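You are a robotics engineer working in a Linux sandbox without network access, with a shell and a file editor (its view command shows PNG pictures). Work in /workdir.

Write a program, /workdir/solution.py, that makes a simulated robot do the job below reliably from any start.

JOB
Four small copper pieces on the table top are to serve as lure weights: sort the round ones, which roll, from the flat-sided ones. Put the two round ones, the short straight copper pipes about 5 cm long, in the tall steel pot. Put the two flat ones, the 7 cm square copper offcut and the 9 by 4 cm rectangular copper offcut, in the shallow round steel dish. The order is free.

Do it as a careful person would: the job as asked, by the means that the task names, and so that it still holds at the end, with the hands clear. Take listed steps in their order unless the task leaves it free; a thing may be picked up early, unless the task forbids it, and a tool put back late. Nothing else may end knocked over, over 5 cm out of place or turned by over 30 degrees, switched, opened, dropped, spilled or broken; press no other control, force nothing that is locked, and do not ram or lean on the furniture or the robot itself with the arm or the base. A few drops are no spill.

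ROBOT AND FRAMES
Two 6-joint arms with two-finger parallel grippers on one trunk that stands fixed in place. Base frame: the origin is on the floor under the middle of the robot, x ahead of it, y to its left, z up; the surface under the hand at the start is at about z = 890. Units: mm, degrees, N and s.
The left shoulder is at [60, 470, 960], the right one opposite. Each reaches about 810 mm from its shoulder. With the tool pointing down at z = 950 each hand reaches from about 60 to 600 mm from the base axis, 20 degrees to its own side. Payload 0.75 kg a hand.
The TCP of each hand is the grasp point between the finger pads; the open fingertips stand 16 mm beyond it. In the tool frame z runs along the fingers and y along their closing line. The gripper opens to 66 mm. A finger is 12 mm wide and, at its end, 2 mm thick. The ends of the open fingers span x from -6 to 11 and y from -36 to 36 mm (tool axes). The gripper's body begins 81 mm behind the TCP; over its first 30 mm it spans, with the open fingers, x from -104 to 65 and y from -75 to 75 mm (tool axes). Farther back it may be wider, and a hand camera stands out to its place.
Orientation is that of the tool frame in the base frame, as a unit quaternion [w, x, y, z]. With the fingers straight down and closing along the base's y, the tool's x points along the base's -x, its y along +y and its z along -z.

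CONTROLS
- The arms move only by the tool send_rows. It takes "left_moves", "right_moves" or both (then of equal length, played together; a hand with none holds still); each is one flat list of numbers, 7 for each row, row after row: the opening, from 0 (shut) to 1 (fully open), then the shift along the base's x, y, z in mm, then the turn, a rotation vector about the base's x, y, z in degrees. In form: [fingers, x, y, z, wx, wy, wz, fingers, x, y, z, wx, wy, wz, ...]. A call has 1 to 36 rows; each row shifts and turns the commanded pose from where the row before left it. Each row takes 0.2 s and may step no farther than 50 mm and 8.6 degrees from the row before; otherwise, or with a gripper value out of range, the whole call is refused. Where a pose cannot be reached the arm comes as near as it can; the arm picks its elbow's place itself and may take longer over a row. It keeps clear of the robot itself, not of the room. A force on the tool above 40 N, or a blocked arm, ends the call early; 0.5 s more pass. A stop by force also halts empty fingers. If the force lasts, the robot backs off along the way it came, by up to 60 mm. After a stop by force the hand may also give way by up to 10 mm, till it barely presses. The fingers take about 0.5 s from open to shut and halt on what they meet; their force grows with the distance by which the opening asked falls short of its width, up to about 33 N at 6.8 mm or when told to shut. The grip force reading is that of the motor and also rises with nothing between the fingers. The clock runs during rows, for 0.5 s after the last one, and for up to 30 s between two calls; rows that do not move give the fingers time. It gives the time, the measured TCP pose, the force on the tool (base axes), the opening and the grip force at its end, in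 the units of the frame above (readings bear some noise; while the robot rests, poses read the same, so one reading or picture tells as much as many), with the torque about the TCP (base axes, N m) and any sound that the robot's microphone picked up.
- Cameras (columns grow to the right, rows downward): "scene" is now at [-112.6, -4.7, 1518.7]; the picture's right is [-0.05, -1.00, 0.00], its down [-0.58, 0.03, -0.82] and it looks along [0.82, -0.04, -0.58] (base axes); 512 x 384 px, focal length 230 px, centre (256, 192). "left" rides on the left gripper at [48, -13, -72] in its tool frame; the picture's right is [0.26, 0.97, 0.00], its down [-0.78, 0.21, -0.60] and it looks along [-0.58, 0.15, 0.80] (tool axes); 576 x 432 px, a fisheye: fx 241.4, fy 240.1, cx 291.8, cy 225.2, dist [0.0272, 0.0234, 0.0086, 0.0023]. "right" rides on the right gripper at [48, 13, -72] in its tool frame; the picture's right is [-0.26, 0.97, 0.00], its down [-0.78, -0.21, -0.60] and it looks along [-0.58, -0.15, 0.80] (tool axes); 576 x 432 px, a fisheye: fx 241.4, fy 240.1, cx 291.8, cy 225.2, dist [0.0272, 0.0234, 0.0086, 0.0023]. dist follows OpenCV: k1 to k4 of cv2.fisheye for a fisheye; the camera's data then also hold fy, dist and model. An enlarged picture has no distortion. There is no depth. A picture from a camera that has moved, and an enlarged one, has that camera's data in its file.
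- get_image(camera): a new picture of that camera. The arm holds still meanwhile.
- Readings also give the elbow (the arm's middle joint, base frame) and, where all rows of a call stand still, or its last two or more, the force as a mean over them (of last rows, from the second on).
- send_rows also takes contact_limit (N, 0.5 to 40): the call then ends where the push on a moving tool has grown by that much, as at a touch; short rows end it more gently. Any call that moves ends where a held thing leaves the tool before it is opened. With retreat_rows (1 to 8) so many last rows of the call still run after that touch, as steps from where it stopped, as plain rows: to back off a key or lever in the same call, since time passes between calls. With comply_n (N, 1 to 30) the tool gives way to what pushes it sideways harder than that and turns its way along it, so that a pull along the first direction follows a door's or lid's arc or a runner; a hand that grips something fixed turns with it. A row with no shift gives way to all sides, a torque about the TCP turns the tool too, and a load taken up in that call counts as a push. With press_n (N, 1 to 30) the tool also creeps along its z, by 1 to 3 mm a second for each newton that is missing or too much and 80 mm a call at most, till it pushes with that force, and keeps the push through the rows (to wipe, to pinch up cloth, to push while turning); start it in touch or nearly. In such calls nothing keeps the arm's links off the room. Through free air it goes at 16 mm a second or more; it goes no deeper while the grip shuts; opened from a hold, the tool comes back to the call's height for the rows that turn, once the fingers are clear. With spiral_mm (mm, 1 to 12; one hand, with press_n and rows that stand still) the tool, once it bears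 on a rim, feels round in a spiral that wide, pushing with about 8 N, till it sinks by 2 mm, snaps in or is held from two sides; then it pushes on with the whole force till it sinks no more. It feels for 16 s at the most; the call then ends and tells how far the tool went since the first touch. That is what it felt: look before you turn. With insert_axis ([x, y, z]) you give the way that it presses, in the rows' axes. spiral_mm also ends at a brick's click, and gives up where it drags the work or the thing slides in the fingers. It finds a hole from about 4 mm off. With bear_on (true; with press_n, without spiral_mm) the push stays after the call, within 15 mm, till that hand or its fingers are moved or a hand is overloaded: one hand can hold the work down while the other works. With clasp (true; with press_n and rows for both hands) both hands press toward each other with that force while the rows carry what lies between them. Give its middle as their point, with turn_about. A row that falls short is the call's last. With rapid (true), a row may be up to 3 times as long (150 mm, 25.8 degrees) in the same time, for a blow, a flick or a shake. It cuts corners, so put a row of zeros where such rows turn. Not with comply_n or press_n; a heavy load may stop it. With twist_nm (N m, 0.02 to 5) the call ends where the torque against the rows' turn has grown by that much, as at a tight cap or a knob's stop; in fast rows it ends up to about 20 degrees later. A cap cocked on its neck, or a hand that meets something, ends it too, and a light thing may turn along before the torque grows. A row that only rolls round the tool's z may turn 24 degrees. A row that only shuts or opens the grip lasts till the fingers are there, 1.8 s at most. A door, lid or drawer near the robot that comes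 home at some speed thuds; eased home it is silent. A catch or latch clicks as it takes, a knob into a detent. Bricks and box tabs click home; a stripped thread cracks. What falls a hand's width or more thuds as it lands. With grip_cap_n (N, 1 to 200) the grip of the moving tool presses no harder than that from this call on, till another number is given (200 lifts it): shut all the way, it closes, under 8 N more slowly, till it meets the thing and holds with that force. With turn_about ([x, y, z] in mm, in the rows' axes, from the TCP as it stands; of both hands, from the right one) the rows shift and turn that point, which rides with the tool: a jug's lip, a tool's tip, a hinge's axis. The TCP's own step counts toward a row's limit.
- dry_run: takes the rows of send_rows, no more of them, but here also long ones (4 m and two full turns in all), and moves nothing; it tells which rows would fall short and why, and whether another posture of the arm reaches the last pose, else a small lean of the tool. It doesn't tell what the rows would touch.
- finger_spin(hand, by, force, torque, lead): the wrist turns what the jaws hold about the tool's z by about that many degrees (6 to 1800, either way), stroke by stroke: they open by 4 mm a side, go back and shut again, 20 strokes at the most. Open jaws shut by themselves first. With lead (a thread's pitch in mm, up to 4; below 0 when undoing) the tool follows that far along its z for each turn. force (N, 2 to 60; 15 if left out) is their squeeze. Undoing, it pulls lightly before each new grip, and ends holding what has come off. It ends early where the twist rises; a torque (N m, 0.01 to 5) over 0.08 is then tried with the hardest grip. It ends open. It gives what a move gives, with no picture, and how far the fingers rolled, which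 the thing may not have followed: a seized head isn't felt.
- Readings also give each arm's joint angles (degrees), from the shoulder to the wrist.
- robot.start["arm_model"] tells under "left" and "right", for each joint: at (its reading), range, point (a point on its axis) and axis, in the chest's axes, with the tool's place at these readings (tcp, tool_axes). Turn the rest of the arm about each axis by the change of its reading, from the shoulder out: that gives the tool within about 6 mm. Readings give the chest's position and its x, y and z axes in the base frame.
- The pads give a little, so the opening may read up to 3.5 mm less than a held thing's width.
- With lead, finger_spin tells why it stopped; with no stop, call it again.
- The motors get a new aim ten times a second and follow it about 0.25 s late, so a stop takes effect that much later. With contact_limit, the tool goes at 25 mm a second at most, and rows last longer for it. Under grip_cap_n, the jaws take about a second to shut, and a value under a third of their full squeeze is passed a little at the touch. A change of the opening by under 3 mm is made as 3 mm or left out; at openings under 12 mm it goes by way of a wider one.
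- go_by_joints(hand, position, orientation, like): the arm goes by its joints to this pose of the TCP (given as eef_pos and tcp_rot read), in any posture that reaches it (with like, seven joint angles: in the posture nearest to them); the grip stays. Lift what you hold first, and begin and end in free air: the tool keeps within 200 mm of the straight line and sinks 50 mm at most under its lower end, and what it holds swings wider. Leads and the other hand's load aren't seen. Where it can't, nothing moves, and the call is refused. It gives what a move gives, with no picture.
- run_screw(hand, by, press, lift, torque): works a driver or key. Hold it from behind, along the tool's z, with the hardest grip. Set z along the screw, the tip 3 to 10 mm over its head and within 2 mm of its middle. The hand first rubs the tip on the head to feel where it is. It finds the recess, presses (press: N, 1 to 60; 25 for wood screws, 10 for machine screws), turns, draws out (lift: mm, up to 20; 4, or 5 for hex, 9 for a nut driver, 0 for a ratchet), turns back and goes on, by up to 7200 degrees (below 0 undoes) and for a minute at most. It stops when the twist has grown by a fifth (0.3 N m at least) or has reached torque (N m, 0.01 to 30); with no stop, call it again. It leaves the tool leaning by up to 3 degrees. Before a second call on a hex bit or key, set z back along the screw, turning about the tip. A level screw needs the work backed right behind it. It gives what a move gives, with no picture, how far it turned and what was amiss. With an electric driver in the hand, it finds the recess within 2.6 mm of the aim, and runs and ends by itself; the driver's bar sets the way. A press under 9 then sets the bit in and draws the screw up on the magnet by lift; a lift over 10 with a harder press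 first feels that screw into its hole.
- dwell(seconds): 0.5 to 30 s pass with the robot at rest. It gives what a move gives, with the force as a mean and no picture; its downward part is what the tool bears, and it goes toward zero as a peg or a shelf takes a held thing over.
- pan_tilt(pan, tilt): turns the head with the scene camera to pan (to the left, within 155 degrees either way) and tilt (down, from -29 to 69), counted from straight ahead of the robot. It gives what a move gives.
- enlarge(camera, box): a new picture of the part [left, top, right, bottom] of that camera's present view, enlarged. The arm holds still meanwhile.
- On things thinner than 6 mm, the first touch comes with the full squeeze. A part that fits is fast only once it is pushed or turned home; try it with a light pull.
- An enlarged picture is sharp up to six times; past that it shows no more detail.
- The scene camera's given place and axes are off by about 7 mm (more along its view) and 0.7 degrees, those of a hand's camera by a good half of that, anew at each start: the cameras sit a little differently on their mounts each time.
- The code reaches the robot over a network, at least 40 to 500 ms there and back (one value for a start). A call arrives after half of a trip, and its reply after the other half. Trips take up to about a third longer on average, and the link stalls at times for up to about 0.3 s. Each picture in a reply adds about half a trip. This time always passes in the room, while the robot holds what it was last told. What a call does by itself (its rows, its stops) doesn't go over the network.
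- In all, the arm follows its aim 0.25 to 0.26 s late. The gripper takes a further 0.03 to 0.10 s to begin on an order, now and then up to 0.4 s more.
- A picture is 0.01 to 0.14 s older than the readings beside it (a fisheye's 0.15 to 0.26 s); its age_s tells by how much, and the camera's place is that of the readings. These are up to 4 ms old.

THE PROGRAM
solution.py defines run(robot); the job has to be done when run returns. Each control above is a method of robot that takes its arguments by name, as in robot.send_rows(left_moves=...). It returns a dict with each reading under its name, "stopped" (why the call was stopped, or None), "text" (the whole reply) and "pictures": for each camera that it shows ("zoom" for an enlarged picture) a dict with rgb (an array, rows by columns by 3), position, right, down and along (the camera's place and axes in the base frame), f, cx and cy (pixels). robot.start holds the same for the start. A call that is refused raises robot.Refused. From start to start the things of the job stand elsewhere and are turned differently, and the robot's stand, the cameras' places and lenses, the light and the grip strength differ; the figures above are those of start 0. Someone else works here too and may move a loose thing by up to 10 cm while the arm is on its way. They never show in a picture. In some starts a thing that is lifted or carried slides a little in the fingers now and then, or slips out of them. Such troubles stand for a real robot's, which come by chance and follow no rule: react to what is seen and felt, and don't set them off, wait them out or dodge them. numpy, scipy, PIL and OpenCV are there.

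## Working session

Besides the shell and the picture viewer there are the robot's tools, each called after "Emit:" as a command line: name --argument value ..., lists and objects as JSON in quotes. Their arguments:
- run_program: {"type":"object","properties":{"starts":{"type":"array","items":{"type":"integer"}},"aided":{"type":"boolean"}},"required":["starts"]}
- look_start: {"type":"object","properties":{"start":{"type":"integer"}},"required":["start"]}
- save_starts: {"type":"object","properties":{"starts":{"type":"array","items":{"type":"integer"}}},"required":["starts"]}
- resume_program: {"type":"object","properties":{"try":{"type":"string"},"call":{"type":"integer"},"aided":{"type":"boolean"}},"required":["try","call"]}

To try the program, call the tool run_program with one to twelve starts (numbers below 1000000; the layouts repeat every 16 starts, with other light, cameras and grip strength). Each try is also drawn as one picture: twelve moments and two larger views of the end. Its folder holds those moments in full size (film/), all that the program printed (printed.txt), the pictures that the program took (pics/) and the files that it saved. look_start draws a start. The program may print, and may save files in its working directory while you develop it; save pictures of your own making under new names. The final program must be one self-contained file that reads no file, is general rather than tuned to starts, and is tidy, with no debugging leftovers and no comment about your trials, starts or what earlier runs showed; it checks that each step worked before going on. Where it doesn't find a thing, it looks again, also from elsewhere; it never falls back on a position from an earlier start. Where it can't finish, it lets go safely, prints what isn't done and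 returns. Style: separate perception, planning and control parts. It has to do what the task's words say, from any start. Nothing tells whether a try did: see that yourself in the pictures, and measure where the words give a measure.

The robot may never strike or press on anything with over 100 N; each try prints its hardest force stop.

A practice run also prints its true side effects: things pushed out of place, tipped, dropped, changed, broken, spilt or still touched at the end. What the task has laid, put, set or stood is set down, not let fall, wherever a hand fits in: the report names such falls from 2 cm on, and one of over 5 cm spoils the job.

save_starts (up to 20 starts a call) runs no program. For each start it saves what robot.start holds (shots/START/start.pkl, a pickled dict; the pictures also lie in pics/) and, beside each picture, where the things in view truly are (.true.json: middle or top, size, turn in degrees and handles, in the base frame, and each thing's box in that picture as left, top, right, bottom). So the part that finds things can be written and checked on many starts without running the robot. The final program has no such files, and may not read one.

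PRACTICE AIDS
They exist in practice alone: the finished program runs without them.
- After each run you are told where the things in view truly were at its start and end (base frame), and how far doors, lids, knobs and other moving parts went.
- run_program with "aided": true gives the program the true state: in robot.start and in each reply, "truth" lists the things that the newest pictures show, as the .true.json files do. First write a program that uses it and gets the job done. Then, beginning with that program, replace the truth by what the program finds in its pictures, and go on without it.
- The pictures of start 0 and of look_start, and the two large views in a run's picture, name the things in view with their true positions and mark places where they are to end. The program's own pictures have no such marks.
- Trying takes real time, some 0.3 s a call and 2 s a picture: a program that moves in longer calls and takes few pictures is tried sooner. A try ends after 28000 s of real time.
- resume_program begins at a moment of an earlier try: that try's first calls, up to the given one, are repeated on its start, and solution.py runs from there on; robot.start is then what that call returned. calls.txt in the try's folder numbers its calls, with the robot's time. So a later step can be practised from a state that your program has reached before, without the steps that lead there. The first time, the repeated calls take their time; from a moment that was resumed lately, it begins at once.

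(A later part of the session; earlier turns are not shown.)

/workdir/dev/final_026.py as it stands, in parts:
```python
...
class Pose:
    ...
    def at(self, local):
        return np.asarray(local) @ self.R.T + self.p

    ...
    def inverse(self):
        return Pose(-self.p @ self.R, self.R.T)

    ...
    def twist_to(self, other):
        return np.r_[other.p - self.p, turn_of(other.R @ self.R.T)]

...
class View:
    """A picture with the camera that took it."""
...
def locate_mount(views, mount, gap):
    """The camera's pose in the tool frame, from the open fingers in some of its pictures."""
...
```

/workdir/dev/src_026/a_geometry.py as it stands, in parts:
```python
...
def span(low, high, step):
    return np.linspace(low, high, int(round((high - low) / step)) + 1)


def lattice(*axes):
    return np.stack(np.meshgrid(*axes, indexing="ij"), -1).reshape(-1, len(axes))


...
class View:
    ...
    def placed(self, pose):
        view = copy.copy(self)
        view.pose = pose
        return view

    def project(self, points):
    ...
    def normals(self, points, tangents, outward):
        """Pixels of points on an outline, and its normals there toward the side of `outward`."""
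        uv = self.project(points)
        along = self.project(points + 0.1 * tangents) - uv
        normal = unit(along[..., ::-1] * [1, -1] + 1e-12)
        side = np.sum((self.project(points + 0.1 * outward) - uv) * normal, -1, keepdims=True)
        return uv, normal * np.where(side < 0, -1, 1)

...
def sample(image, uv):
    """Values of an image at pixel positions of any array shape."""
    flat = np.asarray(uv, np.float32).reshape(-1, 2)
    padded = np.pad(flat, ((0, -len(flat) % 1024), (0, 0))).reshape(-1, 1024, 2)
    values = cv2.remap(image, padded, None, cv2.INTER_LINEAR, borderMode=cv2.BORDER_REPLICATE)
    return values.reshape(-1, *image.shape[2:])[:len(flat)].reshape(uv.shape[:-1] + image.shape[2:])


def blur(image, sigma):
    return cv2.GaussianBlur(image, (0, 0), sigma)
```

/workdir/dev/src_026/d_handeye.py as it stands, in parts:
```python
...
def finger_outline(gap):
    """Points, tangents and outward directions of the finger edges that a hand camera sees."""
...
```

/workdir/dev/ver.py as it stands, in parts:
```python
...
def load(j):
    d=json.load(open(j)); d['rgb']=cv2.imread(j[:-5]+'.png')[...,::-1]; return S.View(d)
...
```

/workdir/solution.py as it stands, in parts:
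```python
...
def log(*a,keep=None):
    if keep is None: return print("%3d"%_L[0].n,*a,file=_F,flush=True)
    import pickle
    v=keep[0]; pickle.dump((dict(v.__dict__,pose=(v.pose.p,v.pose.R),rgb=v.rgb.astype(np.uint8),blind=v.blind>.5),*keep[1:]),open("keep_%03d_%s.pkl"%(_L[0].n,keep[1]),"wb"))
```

View /workdir/dev/ver.png

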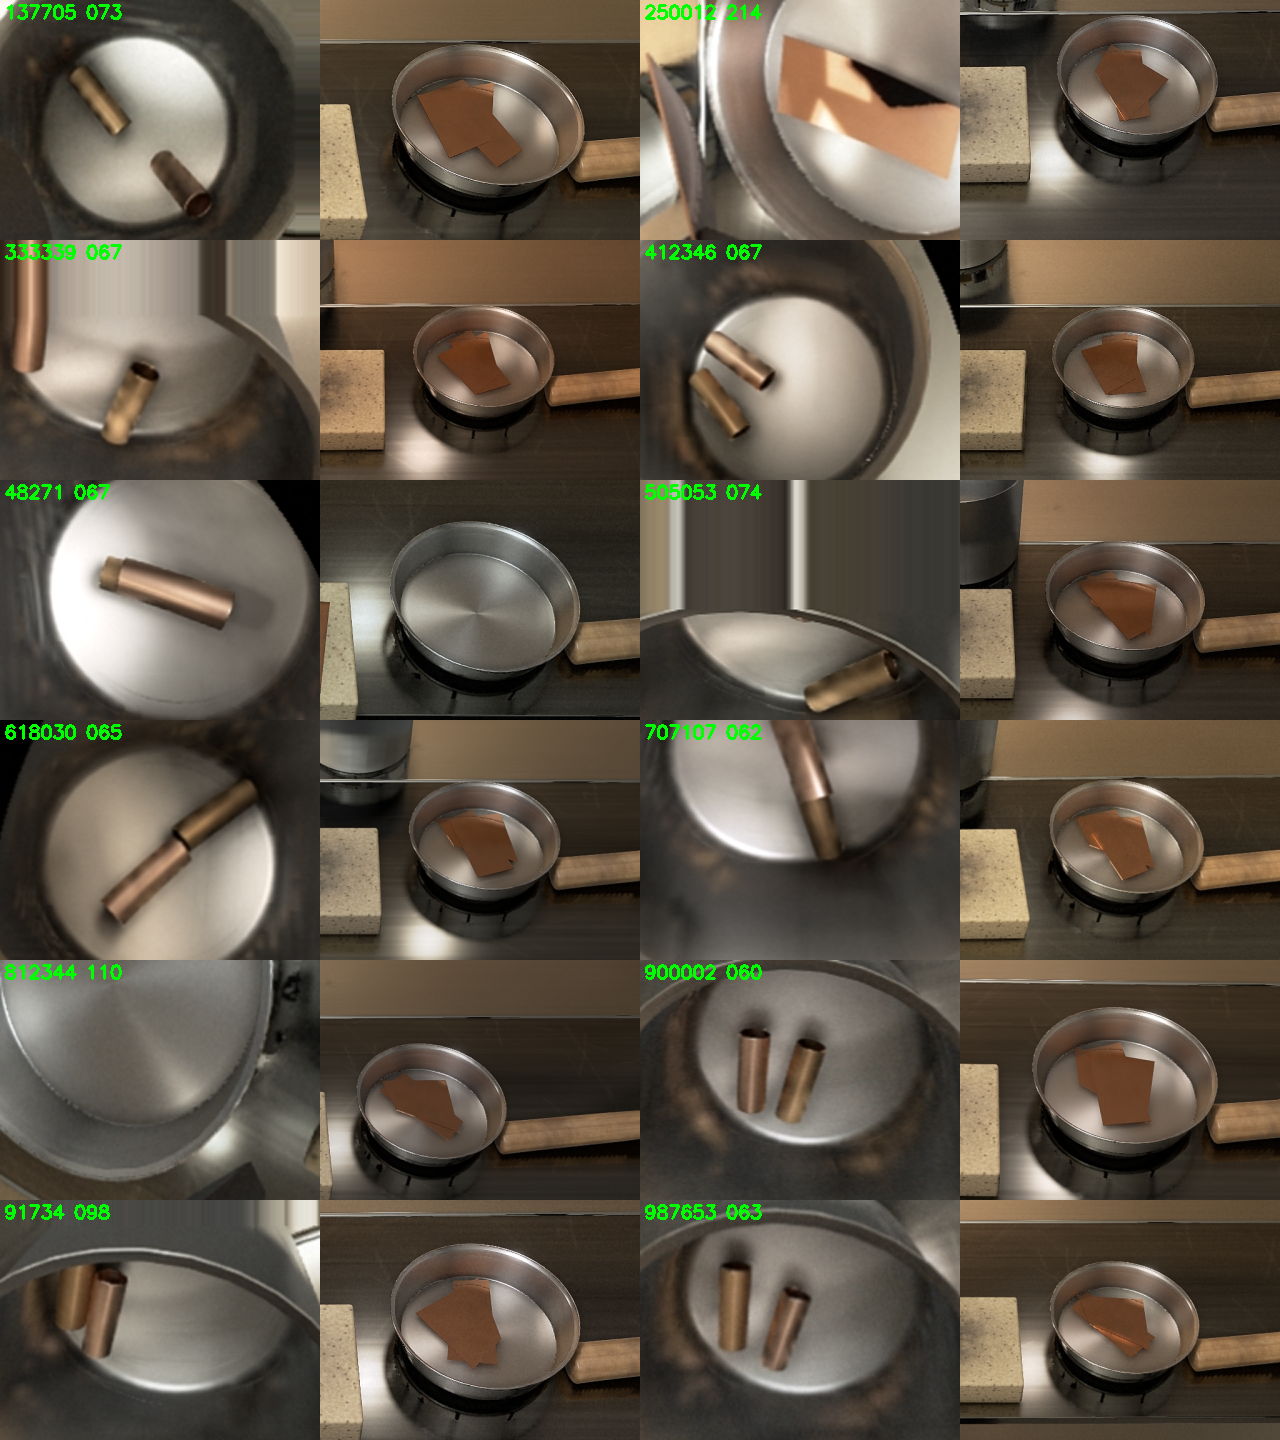

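```bash
cd /workdir && python3 - <<'E'
import cv2,numpy as np,glob,json
pots={505053:(594,13),250012:(587,-11),812344:(456,68)}
rows=[]
for s,p in pots.items():
    ims=[]
    fs=[j for j in sorted(glob.glob(f'/workdir/runs/027_start{s}/pics/*.json')) if ('left' in j or 'right' in j) and np.linalg.norm(np.array(json.load(open(j))['position'][:2])-p)<125 and json.load(open(j))['position'][2]>1040]
    print(s,[f.split('/')[-1][:-5] for f in fs])
    for f in fs[:8]:
        im=cv2.resize(cv2.imread(f[:-5]+'.png'),(384,288),interpolation=cv2.INTER_AREA); cv2.putText(im,f'{s} '+f.split('/')[-1][:-5],(4,280),0,0.6,(0,255,0),2); ims.append(im)
    while len(ims)%4: ims.append(0*ims[0])
    rows+=[np.hstack(ims[i:i+4]) for i in range(0,len(ims),4)]
cv2.imwrite('/workdir/dev/a.png',np.vstack(rows))
E
```

```text
505053 ['031_right', '036_right', '040_right', '069_left', '074_left']
250012 ['031_left', '036_left', '058_left', '063_left', '067_left', '087_right', '230_right', '259_right', '288_right', '315_right', '343_right']
812344 ['029_left', '034_left', '057_left', '062_left', '066_left', '079_left', '243_left']
```

View /workdir/dev/a.png

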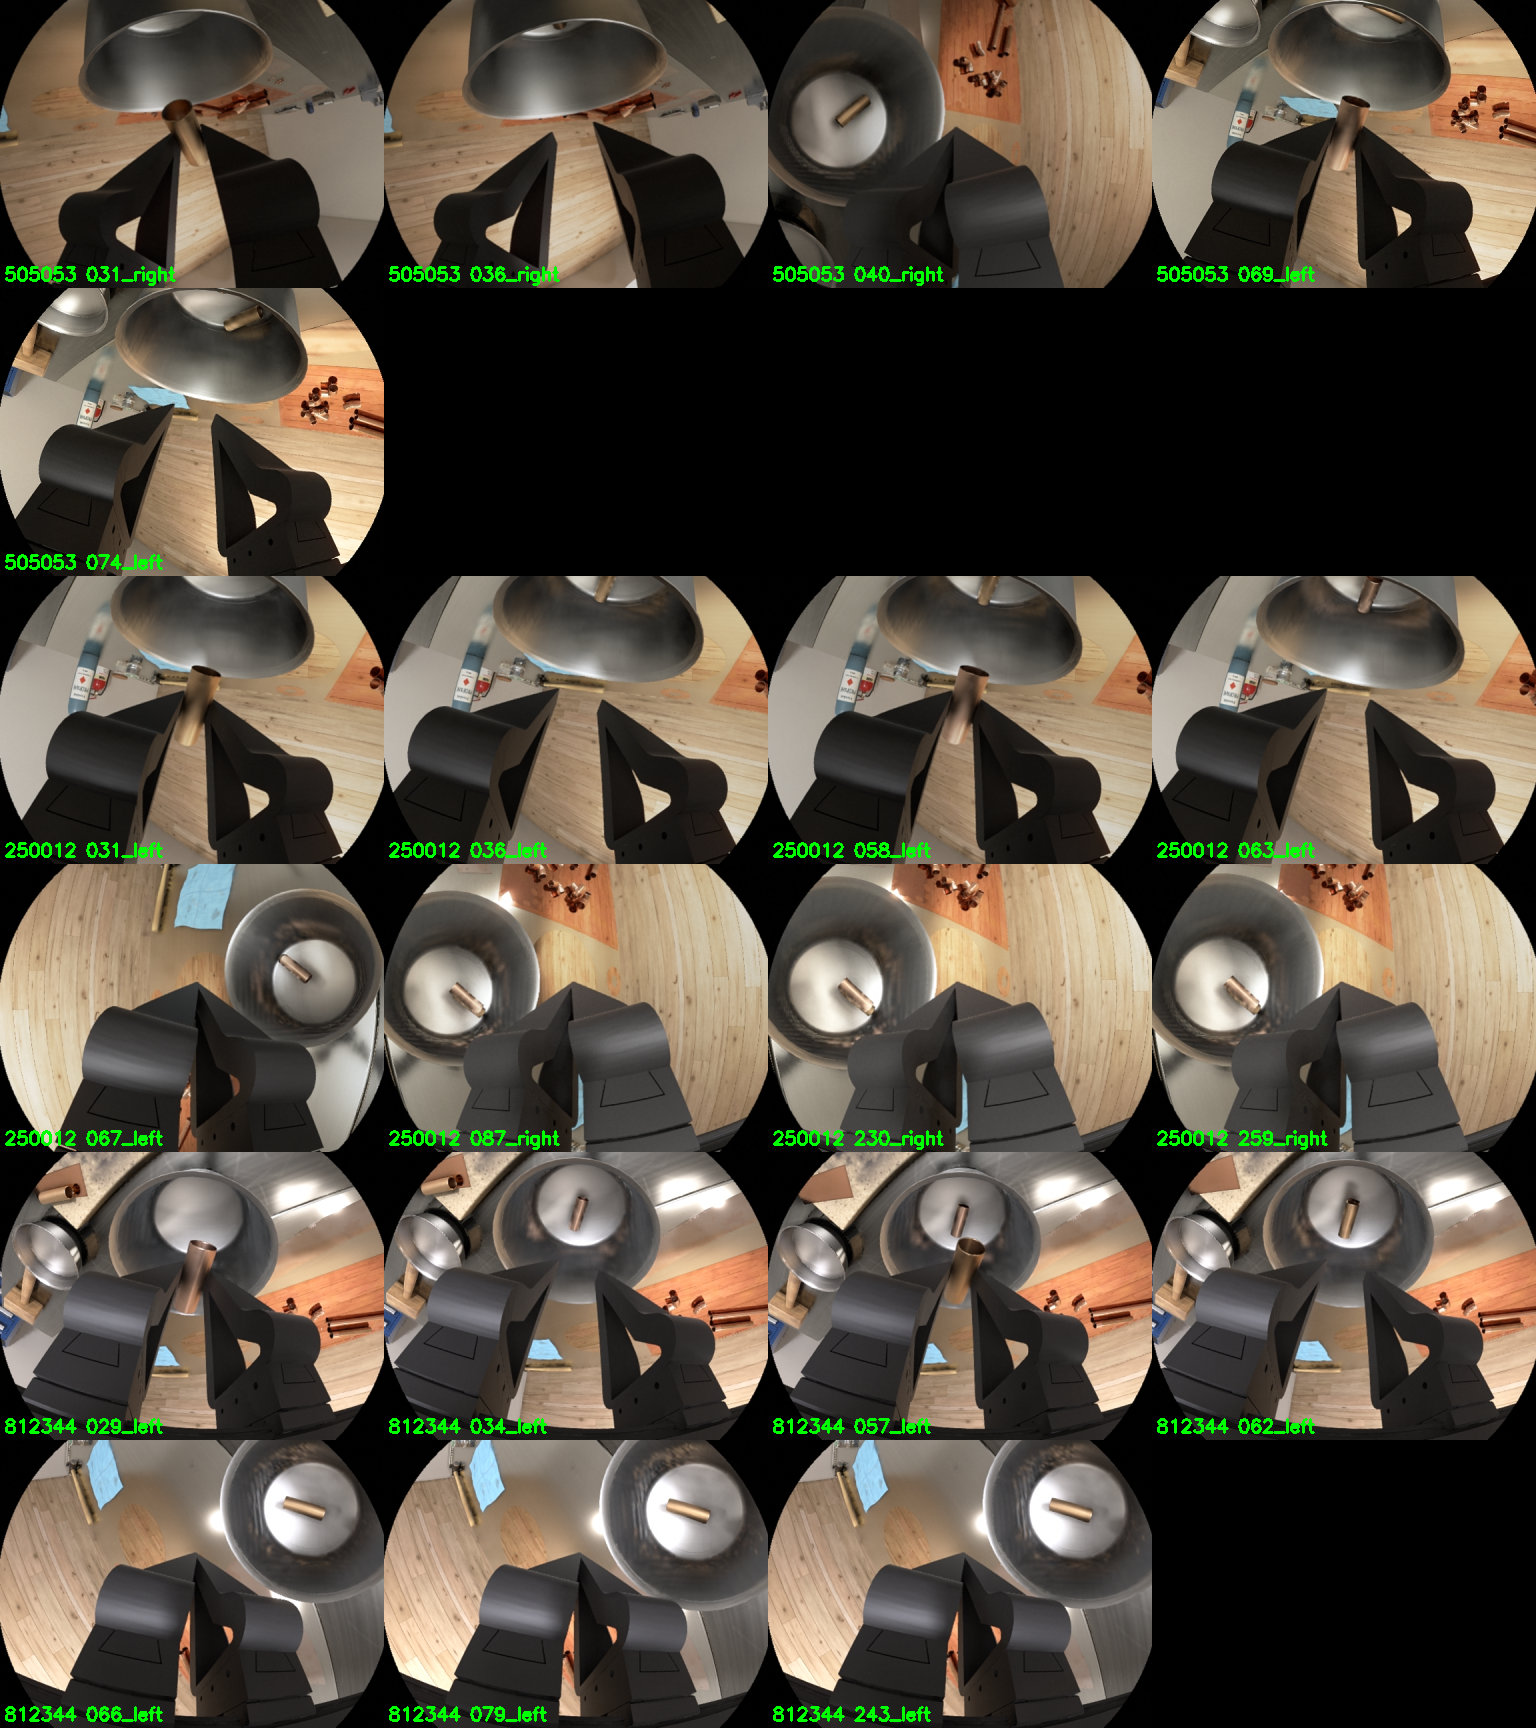

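Emit:
run_program --starts '[48271,987653]' --aided false

```text
start 48271: the program ran to its end; ended at 273 s after 133 calls; force stops 0; side effects: none; picture: runs/028_start48271/film.png
truly, at the start (base frame, mm): short copper pipe middle [258.0, 118.0, 930.0], turned -28.0 degrees; steel quench pot middle [465.0, 123.0, 948.0], turned -99.0 degrees; short copper pipe middle [261.0, -40.0, 930.0], turned 85.0 degrees; copper offcut middle [260.0, -30.0, 922.0], turned 175.0 degrees; dish top [308.0, -180.0, 904.0], turned -90.0 degrees; copper offcut middle [268.0, 115.0, 922.0], turned -28.0 degrees; wooden mallet middle [288.0, -400.0, 920.0], turned -86.0 degrees; firebrick middle [268.0, 40.0, 906.0], turned -90.0 degrees; steel parts dish middle [308.0, -180.0, 911.0], turned -90.0 degrees; curved copper strip middle [564.0, 236.0, 890.0], turned -90.0 degrees; propane torch middle [655.0, -657.0, 1071.0], turned -160.0 degrees
truly, at the end (base frame, mm): steel quench pot middle [465.0, 123.0, 948.0], turned -99.0 degrees; copper offcut middle [315.0, -173.0, 905.0], turned -160.0 degrees; dish top [308.0, -180.0, 904.0], turned -90.0 degrees; copper offcut middle [321.0, -175.0, 904.0], turned -3.0 degrees; wooden mallet middle [288.0, -400.0, 920.0], turned -86.0 degrees; steel parts dish middle [308.0, -180.0, 911.0], turned -90.0 degrees; first bend of the curved copper strip middle [553.0, 372.0, 890.0], turned to 0.0 degrees (shut 0.0, open 70.0); second bend of the curved copper strip middle [554.0, 327.0, 890.0], turned to 0.0 degrees (shut 0.0, open 70.0); third bend of the curved copper strip middle [558.0, 281.0, 890.0], turned to 0.0 degrees (shut 0.0, open 70.0); curved copper strip middle [564.0, 236.0, 890.0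], turned -90.0 degrees; firebrick middle [268.0, 40.0, 906.0], turned -90.0 degrees
truly, parts that move: first bend of the curved copper strip turns from 0 (shut) to 70 (open) degrees: 0 at the start, 0 to 0 on the way, 0 at the end; second bend of the curved copper strip turns from 0 (shut) to 70 (open) degrees: 0 at the start, 0 to 0 on the way, 0 at the end; third bend of the curved copper strip turns from 0 (shut) to 70 (open) degrees: 0 at the start, 0 to 0 on the way, 0 at the end; fourth bend of the curved copper strip turns from 0 (shut) to 70 (open) degrees: 0 at the start, 0 to 0 on the way, 0 at the end; sixth bend of the curved copper strip turns from 0 (shut) to 70 (open) degrees: 0 at the start, 0 to 0 on the way, 0 at the end; fifth bend of the curved copper strip turns from 0 (shut) to 70 (open) degrees: 0 at the start, 0 to 0 on the way, 0 at the end
Done: both pipes are in the pot and both offcuts in the dish.

start 987653: the program ran to its end; ended at 313 s after 158 calls; force stops 0; side effects: none; picture: runs/028_start987653/film.png
truly, at the start (base frame, mm): short copper pipe middle [340.0, 95.0, 930.0], turned -121.0 degrees; steel quench pot middle [514.0, 76.0, 948.0], turned -87.0 degrees; short copper pipe middle [327.0, -8.0, 930.0], turned -76.0 degrees; copper offcut middle [332.0, -17.0, 922.0], turned 14.0 degrees; dish top [366.0, -180.0, 904.0], turned -90.0 degrees; copper offcut middle [337.0, 85.0, 922.0], turned -121.0 degrees; wooden mallet middle [346.0, -400.0, 920.0], turned -86.0 degrees; steel parts dish middle [366.0, -180.0, 911.0], turned -90.0 degrees; first bend of the curved copper strip middle [603.0, 372.0, 890.0], turned to 0.0 degrees (shut 0.0, open 70.0); second bend of the curved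 copper strip middle [604.0, 327.0, 890.0], turned to 0.0 degrees (shut 0.0, open 70.0); third bend of the curved copper strip middle [608.0, 281.0, 890.0], turned to 0.0 degrees (shut 0.0, open 70.0)
truly, at the end (base frame, mm): steel quench pot middle [514.0, 76.0, 948.0], turned -87.0 degrees; copper offcut middle [376.0, -170.0, 904.0], turned 47.0 degrees; dish top [365.0, -180.0, 904.0], turned -90.0 degrees; copper offcut middle [377.0, -176.0, 911.0], turned -12.0 degrees; wooden mallet middle [346.0, -400.0, 920.0], turned -86.0 degrees; steel parts dish middle [365.0, -180.0, 911.0], turned -90.0 degrees; first bend of the curved copper strip middle [603.0, 372.0, 890.0], turned to 0.0 degrees (shut 0.0, open 70.0); second bend of the curved copper strip middle [604.0, 327.0, 890.0], turned to 0.0 degrees (shut 0.0, open 70.0); third bend of the curved copper strip middle [608.0, 281.0, 890.0], turned to 0.0 degrees (shut 0.0, open 70.0); curved copper strip middle [614.0, 236.0, 890.0], turned -90.0 degrees; firebrick middle [344.0, 41.0, 906.0], turned -90.0 degrees
truly, parts that move: first bend of the curved copper strip turns from 0 (shut) to 70 (open) degrees: 0 at the start, 0 to 0 on the way, 0 at the end; second bend of the curved copper strip turns from 0 (shut) to 70 (open) degrees: 0 at the start, 0 to 0 on the way, 0 at the end; third bend of the curved copper strip turns from 0 (shut) to 70 (open) degrees: 0 at the start, 0 to 0 on the way, 0 at the end; fourth bend of the curved copper strip turns from 0 (shut) to 70 (open) degrees: 0 at the start, 0 to 0 on the way, 0 at the end; fifth bend of the curved copper strip turns from 0 (shut) to 70 (open) degrees: 0 at the start, 0 to 0 on the way, 0 at the end; twelfth bend of the large copper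 sheet turns from 0 (shut) to 45 (open) degrees: -0 at the start, -0 to -0 on the way, -0 at the end; sixth bend of the curved copper strip turns from 0 (shut) to 70 (open) degrees: 0 at the start, 0 to 0 on the way, 0 at the end
Done: both pipes are in the pot and both offcuts in the dish.
```

```bash
cd /workdir && awk '{printf "%s:%s ",$1,substr($4,1,4)}' runs/027_start48271/calls.txt | cut -c400-; echo; sed -n '/^ *\(5[5-9]\|[6-9][0-9]\) /p' runs/028_start48271/log.txt | cut -c1-170 | head -40; grep -n 'survey' runs/028_start987653/log.txt | cut -c1-120
```

```text
52:send 53:get_ 54:send 55:send 56:get_ 57:enla 58:enla 59:enla 60:send 61:get_ 62:send 63:get_ 64:send 65:get_ 66:send 67:get_ 68:send 69:send 70:send 71:send 72:send 73:send 74:send 75:send 76:send 77:get_ 78:enla 79:enla 80:enla 81:send 82:get_ 83:send 84:send 85:send 86:send 87:send 88:send 89:send 90:send 91:send 92:send 93:get_ 94:enla 95:enla 96:enla 97:send 98:get_ 99:send 100:send 101:send 102:send 103:send 104:send 105:send 106:send 107:send 108:get_ 109:enla 110:enla 111:enla 112:send 113:get_ 114:send 115:send 116:send 117:send 118:send 119:send 120:send 121:send 122:send 123:send 124:get_ 125:enla 126:enla 127:enla 128:send 129:get_ 130:send 131:send 132:send 133:send 134:send 135:send 136:send 137:send 138:send 139:send 

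 58 survey brick [271.6  38.5 922. ] -90.1 pot [ 466.4  121.1 1005. ] dish [ 311.3 -181.8  932. ] 0
 58   find rectangular offcut False 1.47 [273.6 -33.3 923. ] 175 922.0
 58   find square offcut False 1.46 [275.1 104.9 923. ] -29 922.0
 58   series 1 cost 78
 58 SHIFT 5 left square offcut [275.1 104.9 923. ] -> [228.7 132.2 923. ] -32
 59   at left [305.   87.4 964.7] q [-56.  20.  78.  -4.  84.  63.] F [-8.8, 13.5, -4.5]
 60   fix [ 0.8  0.4 -0.5] [0.2 0.  0.1]
 60   sight 1.32 [-0.   0.1  0. ] 0.0
 62   reach miss 1.4 [0.2 0.5 1.3] F [2.2, -2.6, 6.1]
 63   landed [-0.2  0.1 -1.2] F [3.5, -5.3, 19.4]
 64   pressed [ 1.2 -0.5 -0. ] F [9.5, -12.8, 2.9]
 66   at left [ 298.   399.4 1120.5] q [-16. -19.  95.  -2. 105. -16.] F [10.3, -4.3, 6.3]
 71 survey brick [271.5  38.5 922. ] -90.1 pot [ 466.5  121.1 1005. ] dish [ 311.1 -181.6  932. ] 0
 71   find rectangular offcut False 1.47 [273.6 -33.3 923. ] 175 922.0
 71   find square offcut False 1.46 [228.6 132.4 923. ] -32 922.0
 71 SCOOP square offcut [-93.8 -43.1   1. ]
 72   at right [ 264.6   19.3 1004.9] q [67. 25. 63.  0. 78. -0.] F [-4.8, -14.0, -3.6]
 73   fix [ 4.  -2.  -0.2] [-1.2 -0.3 -0.8]
 74   at right [274.1  22.3 977.7] q [ 58.  20.  81.  26.  58. -54.] F [11.2, 18.9, 2.4]
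 75   fix [ 1.  -0.3 -0.2] [-0.1  0.3  0.2]
 76   at right [253.3  27.1 973.9] q [72. 32. 58. -7. 83. 39.] F [-5.7, -23.3, -7.3]
 77   fix [ 0.1  0.2 -1. ] [-0.1 -0.3 -0.1]
 78   at right [182.3 127.6 988.8] q [ 97.  45.  52. -62.  78.   1.] F [1.7, -14.2, -0.1]
 79   fix [-1.5  0.1  1.9] [ 0.3 -0.2 -0.2]
 79   sight 1.41 [-0.3 -0.4  0. ] -0.0
 81   fix [-0.8  0.1 -0.1] [-0.   0.1 -0.2]
 81     settle [-0.6 -2.   1.9] dq [  3. -75.  87.  26. -18.  -1.] fr [ 18. 126.  36.  20.  20.  20.]
 82   reach miss 1.2 [ 0.6 -0.1 -1. ] F [1.1, -7.1, 3.2]
 84   fix [-0.5  0.2  0.8] [ 0.   0.1 -0. ]
 84   reach miss 1.5 [ 0.2  0.3 -1.4] F [0.5, -26.1, 1.0]
 85   take 0.0 21.0
 87   fix [0.3 0.3 0. ] [-0.2  0.1 -0.1]
 87   sight none
 88   at right [ 311.2 -170.6 1014.8] q [ 64. -18. 128. -45.  36. -24.] F [3.2, 13.8, 2.5]
 88   load 0.0 20.9
 89   rim dish [ 0.6 -0.3  1.5]
 90   stand [-0.6 -0.2  1. ] F [-1.2, 1.2, 6.2]
 91   laid [-0.8 -2.  -2.6] F [-8.8, -10.9, -3.0]
 93   at right [ 296.9 -398.8 1118.5] q [ 18. -19.  96.  -0. 103.  16.] F [1.9, 0.8, -7.4]
 98 survey brick [271.6  38.5 922. ] -90.1 pot [ 466.4  121.1 1005. ] dish [ 311.4 -181.8  932. ] 3497
1:  7 survey brick [318.4  38.1 922. ] -89.5 pot [ 502.4   75.1 1005. ] dish [ 360.6 -181.3  932. ] 0
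28: 33 survey brick [318.3  38.1 922. ] -89.5 pot [ 502.4   75.1 1005. ] dish [ 360.6 -181.3  932. ] 0
50: 55 survey brick [318.4  38.1 922. ] -89.5 pot [ 502.3   75.2 1005. ] dish [ 360.6 -181.3  932. ] 0
63: 70 survey brick [318.5  38.1 922. ] -89.5 pot [ 502.4   75.1 1005. ] dish [ 360.6 -181.2  932. ] 0
94:101 survey brick [326.6  39.4 922. ] -85.8 pot [ 502.4   75.1 1005. ] dish [ 360.4 -181.3  932. ] 3061
108:117 survey brick [326.6  39.3 922. ] -85.8 pot [ 502.4   75.1 1005. ] dish [ 360.4 -181.3  932. ] 3060
122:133 survey brick [326.5  39.4 922. ] -85.8 pot [ 502.3   75.2 1005. ] dish [ 360.3 -181.3  932. ] 3065
146:158 survey brick [336.2  39.7 922. ] -89.0 pot [ 502.4   75.2 1005. ] dish [ 359.9 -181.4  932. ] 3652
```

```bash
cd /workdir && python3 - <<'E'
import cv2,numpy as np,glob,json
fs=[j for j in sorted(glob.glob(f'/workdir/runs/027_start48271/pics/*.json')) if ('left' in j or 'right' in j) and int(j.split('/')[-1][:3])>70]
for j in fs: print(j.split('/')[-1],json.load(open(j))['position'])
ims=[]
for f in fs[3:7]:
    im=cv2.imread(f[:-5]+'.png'); cv2.putText(im,f.split('/')[-1][:-5],(4,20),0,0.6,(0,255,0),2); ims.append(im)
cv2.imwrite('/workdir/dev/a.png',np.vstack([np.hstack(ims[:2]),np.hstack(ims[2:])]))
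E
```

```text
077_right.json [227.6, -35.7, 1080.4]
079_right.json [279.0, -55.7, 1020.8]
082_right.json [189.4, 17.7, 1042.0]
084_right.json [297.1, -73.6, 1053.0]
102_right.json [294.7, -75.8, 1038.4]
121_right.json [294.9, -76.1, 1039.3]
138_right.json [296.5, -75.5, 1038.2]
156_right.json [295.2, -75.5, 1038.3]
```

```bash
cd /workdir && sed -n '63,100p;122,150p' runs/028_start987653/log.txt | cut -c1-170; cat dev/resumed.py
```

```text
 70 survey brick [318.5  38.1 922. ] -89.5 pot [ 502.4   75.1 1005. ] dish [ 360.6 -181.2  932. ] 0
 70   find square offcut False 1.48 [319.9  79.4 923. ] -121 922.0
 70   find rectangular offcut False 1.47 [277.9 -40.5 923. ] 17 922.0
 70 SCOOP rectangular offcut [ 78.3 -41.3   1. ]
 71   at right [ 307.6   20.2 1002.5] q [63. 30. 55.  0. 81.  0.] F [-9.3, -19.6, -7.7]
 72   fix [-6.2 -6.7 13.5] [-0.3 -2.1  1.8]
 73   at right [319.8  21.4 979.4] q [ 53.  27.  72.  26.  62. -50.] F [13.2, 19.0, 2.1]
 74   fix [ 3.9 -4.1 -5.2] [-0.5 -0.  -0.3]
 75   at right [301.   28.6 973.3] q [66. 42. 42. -6. 90. 39.] F [-10.4, -26.1, -8.3]
 76   fix [-5.   3.2  1.6] [-0.5 -0.7 -0. ]
 77   at right [ 238.9  -44.8 1001.3] q [ 90.  17. 101. -68.  72.  23.] F [0.4, 15.7, -2.3]
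 78   fix [-9.1  4.5  1.3] [ 0.1 -1.9  0.7]
 78   sight 1.44 [1.8 0.2 0. ] 0.0
 79   at right [237.  -41.6 991.4] q [ 90.  23.  94. -66.  80.  26.] F [0.2, -16.2, -0.2]
 81   fix [-1.8  2.4 -0.1] [ 0.2 -1.2 -0. ]
 81     settle [-0.3  0.8  2.1] dq [ 12.   1. -23. -22.  33. -43.] fr [ 18. 110.  33.  20.  20.  20.]
 82   reach miss 0.9 [-0.7 -0.2  0.5] F [-1.1, 9.3, 0.0]
 84   fix [-1.4  0.6 -1.3] [ 0.2 -0.9 -0.1]
 84     settle [-6.9  3.4 -2.4] dq [ 89.  55. -47.  38.  40. -19.] fr [ 18. 111.  33.  20.  20.  20.]
 85     settle [-0.3  0.6 -2.4] dq [ -1.  15.  13.  -2. -40.  21.] fr [ 18. 110.  33.  20.  20.  20.]
 86   reach miss 1.5 [-0.1 -0.4  1.4] F [-4.7, -0.5, -8.6]
 87     settle [ 6.3 -1.3  3.6] dq [-76. -20. -32. -22.   3.  -5.] fr [ 18. 110.  34.  20.  20.  20.]
 88   take 0.0 32.0
 90   fix [-13.7   2.2  -0.6] [ 0.1 -0.6 -3.6]
 90   sight none
 91   at right [ 354.8 -182.6 1009. ] q [ 55. -10. 124. -45.  34. -22.] F [6.6, 12.5, 0.4]
 91   load 0.0 31.5
 92   rim dish [1.6 2.6 0.6]
 93   stand [0.9 0.6 3. ] F [-1.6, 1.1, 8.5]
 94   laid [4.  1.  4.3] F [-2.5, -6.0, 6.1]
 96   at right [ 297.  -396.5 1118.1] q [ 18. -18.  97.   2. 102.  20.] F [1.3, 0.8, -7.4]
101 survey brick [326.6  39.4 922. ] -85.8 pot [ 502.4   75.1 1005. ] dish [ 360.4 -181.3  932. ] 3061
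101   find square offcut False 1.48 [325.3  80.7 923. ] -117 922.0
101   series 2 cost 180
101 SHIFT 5 left square offcut [325.3  80.7 923. ] -> [290.5  39.9 923. ] -91
102   at left [348.6 107.8 962.7] q [-50.  25.  70.  -1.  88.   4.] F [-10.8, 15.3, -4.3]
103   fix [ 0.3 -0.2  0.4] [-0.2  0.2 -0.1]
103   sight 1.41 [ 0.2 -0.6  0. ] -0.0
133 survey brick [326.5  39.4 922. ] -85.8 pot [ 502.3   75.2 1005. ] dish [ 360.3 -181.3  932. ] 3065
133   find square offcut False 1.44 [278.8  75.  923. ] -44 922.0
133 SCOOP square offcut [-39.  -45.1   1. ]
134   at right [233.1  77.5 974.5] q [ 90.  46.  57. -64.  83.   9.] F [-0.3, -18.4, 0.2]
135   fix [-0.7  0.5 -0.5] [-0.  -0.7 -0.3]
135   sight 1.45 [-0.2 -0.2  0. ] 1.0
136   at right [234.5  73.  993.3] q [ 89.  37.  69. -65.  74.  12.] F [0.1, 23.5, -1.4]
138   fix [ 1.1 -1.4 -1.1] [-0.1 -0.3 -0.2]
138     settle [-0.5 -3.3 -2.4] dq [  2. -42. 114.   6. -24.  27.] fr [ 18. 121.  35.  20.  20.  20.]
139   reach miss 1.1 [ 0.6 -0.7  0.6] F [-0.8, -18.4, 1.7]
141   fix [ 0.1  0.  -0.4] [ 0.1 -0.3  0.2]
141     settle [-7.2  3.6 -1.6] dq [ 73.  38. -51.  31.  14. -41.] fr [ 18. 123.  35.  20.  20.  20.]
142     settle [-2.5  1.4 -0.2] dq [ 23.  -2.  -1.  11. -16.  49.] fr [ 18. 123.  35.  20.  20.  20.]
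143   reach miss 1.2 [-0.4  0.8  0.7] F [-6.7, 4.7, -1.3]
144     settle [10.4 -3.8  3.7] dq [-101.  -27.   -0.  -36.    8.   -7.] fr [ 18. 123.  36.  20.  20.  20.]
145   take 0.0 30.3
147   fix [-12.   -4.4  -0.5] [ 0.  -0.2  3. ]
147   sight none
148   at right [ 360.2 -169.  1010.2] q [ 56.  -7. 121. -45.  34. -22.] F [6.4, 12.3, 0.7]
148   load 0.0 29.5
149   rim dish [ 2.3  2.1 -1.2]
150   stand [ 0.7 -0.7  2.9] F [-1.3, 1.4, 9.0]
151   laid [ 5.2 -0.9  3. ] F [-3.7, -5.2, 4.4]
153   at right [ 297.7 -396.9 1118.7] q [ 18. -18.  96.   2. 102.  20.] F [0.6, 2.6, -7.0]
158 survey brick [336.2  39.7 922. ] -89.0 pot [ 502.4   75.2 1005. ] dish [ 359.9 -181.4  932. ] 3652

import pickle
def resumed(robot):
    st=pickle.load(open('/workdir/shots/0/start.pkl','rb'))
    if 'arm_model' not in robot.start or not robot.start.get('pictures',{}).get('left'):
        r=robot.dwell(seconds=.5); s=dict(r); s['arm_model']=st['arm_model']
        s['pictures']={h:robot.get_image(camera=h)['pictures'][h] for h in('left','right')}
        robot.start=s
```

View /workdir/dev/a.png

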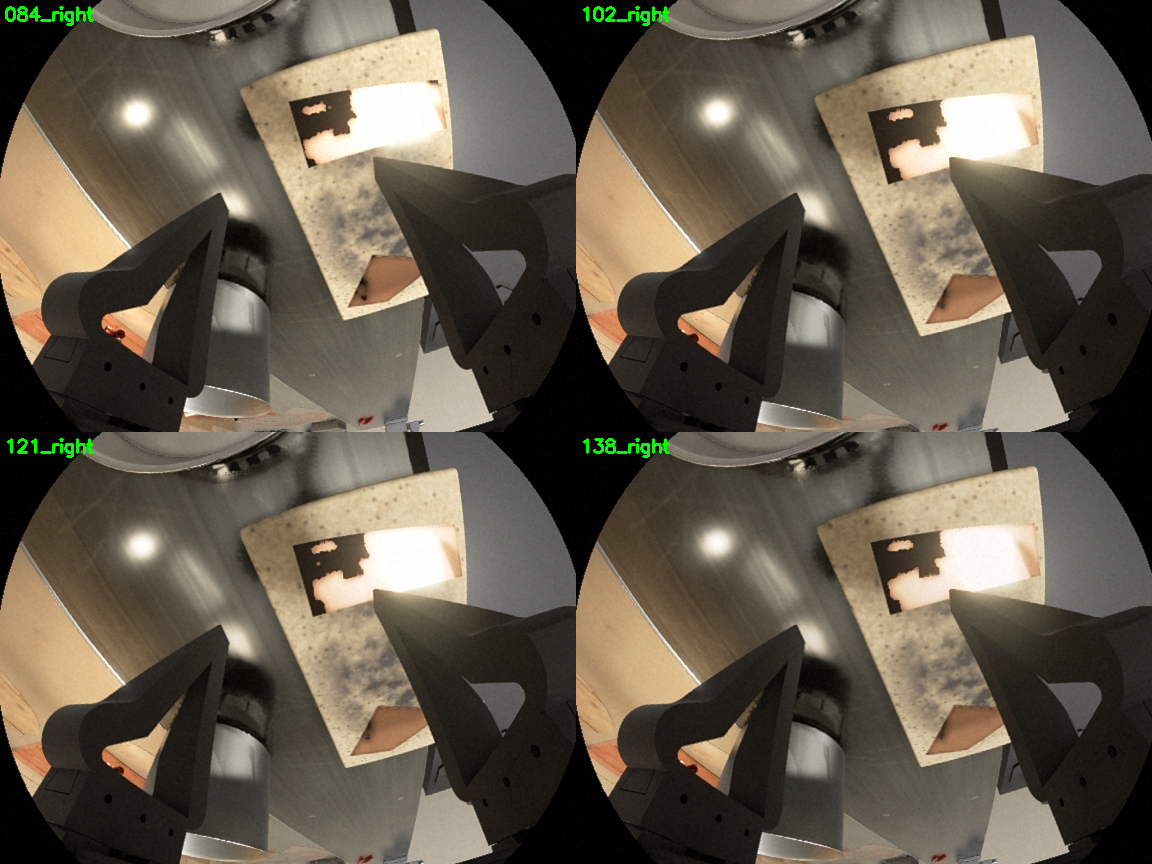

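```bash
cd /workdir && cat > dev/mt.py <<'E'
import sys,glob,json,pickle,numpy as np,cv2,importlib.util
np.set_printoptions(precision=1,suppress=True,linewidth=200)
def mod(p):
    sp=importlib.util.spec_from_file_location('S',p); S=importlib.util.module_from_spec(sp); sys.modules['S']=S; sp.loader.exec_module(S); return S
S=mod('/workdir/dev/final_026.py')
def load(j,S=S):
    d=json.load(open(j)); d['rgb']=cv2.imread(j[:-5]+'.png')[...,::-1]; return S.View(d)
st=pickle.load(open('/workdir/shots/0/start.pkl','rb'))
def nominal(side,S=S):
    w,*xyz=st[f'{side}_tcp_rot']; tool=S.Pose(np.array(st[f'{side}_eef_pos']),S.Rotation.from_quat([*xyz,w]).as_matrix())
    return tool.inverse()@S.View(st['pictures'][side]).pose
def cases(pats):
    seen=set()
    for pat in pats:
        for d in sorted(glob.glob(f'/workdir/runs/{pat}_start*')):
            s=d.split('start')[-1]
            if s in seen: continue
            seen.add(s)
            for side in('left','right'):
                js=sorted(glob.glob(d+f'/pics/*_{side}.json'))
                if len(js)>=5: yield s,side,js
def tipshift(m,n): return (n@m.inverse()).at(S.TIP)-S.TIP
if __name__=='__main__':
  for s,side,js in cases(sys.argv[1:]):
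    V=[load(j) for j in js[:5]]; n=nominal(side)
    a,b=S.locate_mount(V[:2],n,65.9),S.locate_mount(V,n,65.9)
    if a is None or b is None or np.linalg.norm(tipshift(a,b))>1.5 or np.linalg.norm(tipshift(b,n))>10: print(s,side,*(None if m is None else (tipshift(m,n),n.twist_to(m)[3:]) for m in (a,b)))
E
time python3 dev/mt.py 028 027 026 025 023 022
```

```text
987653 right (array([ 3.4, -3.3, -9.9]), array([ 0.2, -0.6,  1. ])) (array([-1.3, -0.6,  3.8]), array([ 0.4, -0.5, -0.5]))
707107 right (array([  7.1,   1.6, -10.5]), array([ 0.2, -0.2, -0.2])) (array([  7.2,   1.3, -10.9]), array([ 0.1, -0.3,  0. ]))
1615 left (array([-11.8,  -1.4,  -2.3]), array([-0.2,  0.4,  0.1])) (array([-12. ,  -1.3,  -1.7]), array([-0.2,  0.4,  0. ]))
1616 right (array([  4.7,   1. , -12.5]), array([-0.5, -0.1,  0.3])) (array([  4.6,   1. , -12.1]), array([-0.5, -0. ,  0.4]))
1620 left (array([  5.6,   1.6, -11.4]), array([-0. , -0.3,  0. ])) (array([  5.5,   1.6, -11.2]), array([-0.1, -0.3, -0.1]))
1620 right (array([ 5. , -0.5, -9.6]), array([-0.5, -0.4,  0.2])) (array([ 4.9, -0.6, -9.1]), array([-0.2, -0.3,  0.4]))
1622 right (array([-5.5,  4.2,  8.9]), array([-0. , -0. ,  0.4])) (array([-5.3,  4.1,  9.3]), array([-0.2, -0.4,  0.4]))
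1600 left (array([-7.9, -5.1,  5.1]), array([-0. ,  0.2,  0. ])) (array([-8.1, -5.2,  5.8]), array([-0.3,  0.2, -0.1]))
real	0m38.267s
user	0m38.343s
sys	0m3.123s
```

```bash
cd /workdir && cat > dev/mt2.py <<'E'
from mt import *
js=sorted(glob.glob('/workdir/runs/028_start987653/pics/*_right.json')); V=[load(j) for j in js[:5]]; n=nominal('right')
M=[S.locate_mount(V[:k],n,65.9) for k in (1,2,3,4,5)]
print([None if m is None else tipshift(m,n) for m in M])
P=S.finger_outline(65.9)[0]; ims=[]
for v in V[:2]:
    im=cv2.resize(v.rgb[100:400,60:540,::-1].astype(np.uint8),None,fx=1.5,fy=1.5)
    for m,c in((M[1],(0,0,255)),(M[4],(0,255,0))):
        for u in (v.placed(m).project(P)-[60,100]+.5)*1.5-.5: cv2.circle(im,tuple(np.round(u).astype(int)),1,c,-1)
    ims.append(im)
cv2.imwrite('a.png',np.hstack(ims))
E
cd dev && python3 mt2.py
```

```text
[array([-1.3, -0.5,  3. ]), array([ 3.4, -3.3, -9.9]), array([ 3.3, -3.3, -9.8]), array([-1.3, -0.6,  3.7]), array([-1.3, -0.6,  3.8])]
```

View /workdir/dev/a.png

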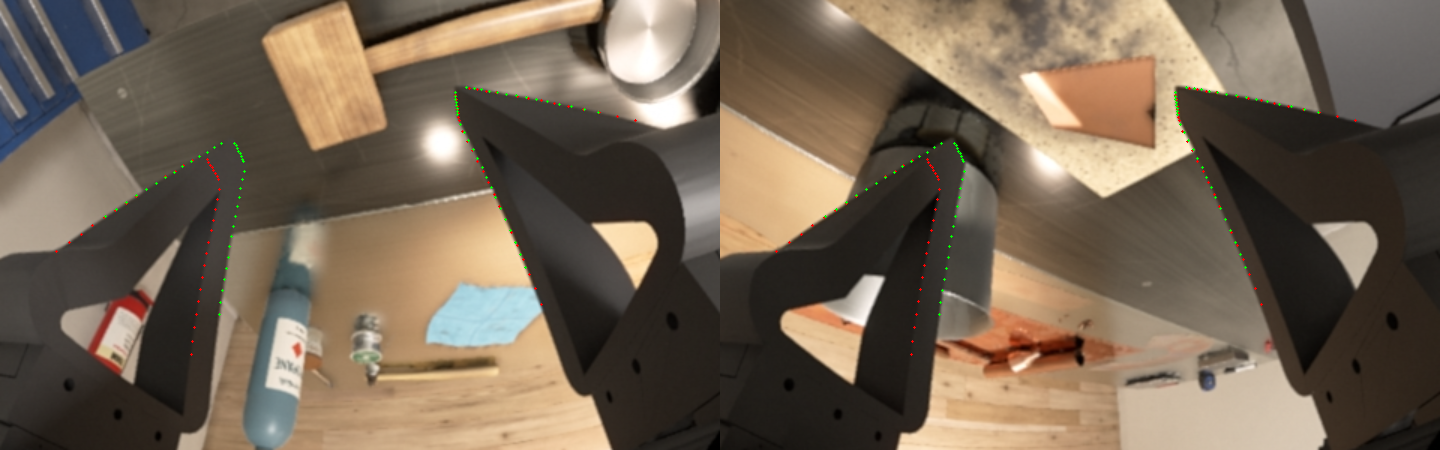

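```bash
cd /workdir/dev && cat > mt3.py <<'E'
from mt import *
P,T,O=S.finger_outline(65.9); sh=S.lattice(*[S.span(-15,15,1.25)]*3); R={k:[] for k in 'A2 A3 A4 C2 C3 C4 D2 D3 D4'.split()}; names=[]
for s,side,js in cases(['028','027','026','025','023','022']):
    V=[load(j) for j in js[:5]]; n=nominal(side); ref=S.locate_mount(V,n,65.9); t=ref.p-n.p
    t=-tipshift(ref,n)
    cam=V[0].placed(n); _,N=cam.normals(P,T,O); uv=cam.project(P-sh[:,None]); far=np.linalg.norm(sh-t,axis=1)>6; near=np.linalg.norm(sh-t,axis=1)<3.5
    G=[S.blur(np.log(v.rgb.mean(-1)+10),.8) for v in V[:4]]
    step=lambda g:np.clip(S.sample(g,uv+2.5*N)-S.sample(g,uv-2.5*N),-.2,.5).mean(-1)
    steps=[step(g) for g in G]; names.append((s,side))
    for k in (2,3,4):
        a=np.mean(steps[:k],0)
        L=np.array([S.blur(v.rgb,.8) for v in V[:k]])
        c=step(np.log(L.std(0).mean(-1)+10)); d=step(np.log(L.max(0).mean(-1)+10)/2)
        for nm,sc in(('A',a),('C',(a+c)/2),('D',d)): R[f'{nm}{k}'].append(sc[near].max()/sc[far].max())
for k,v in R.items(): v=np.array(v); print(k,(100*np.sort(v)[:8]).round(),100*np.median(v).round(2),names[v.argmin()],len(v))
E
time python3 mt3.py
```

```text
A2 [ 98. 102. 102. 103. 107. 109. 110. 110.] 127.0 ('987653', 'right') 108
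A3 [ 95. 100. 102. 102. 107. 108. 110. 110.] 124.0 ('987653', 'right') 108
A4 [101. 104. 106. 109. 111. 111. 116. 116.] 127.0 ('78', 'right') 108
C2 [112. 112. 115. 116. 117. 117. 120. 121.] 139.0 ('333339', 'left') 108
C3 [110. 113. 121. 121. 121. 125. 125. 125.] 137.0 ('66', 'right') 108
C4 [113. 114. 120. 122. 125. 125. 126. 127.] 138.0 ('66', 'right') 108
D2 [110. 112. 112. 112. 114. 114. 114. 117.] 142.0 ('90', 'left') 108
D3 [110. 112. 113. 113. 114. 115. 117. 120.] 138.0 ('90', 'left') 108
D4 [112. 113. 113. 119. 122. 125. 125. 128.] 142.0 ('1622', 'right') 108
real	0m46.347s
user	0m53.479s
sys	0m1.250s
```

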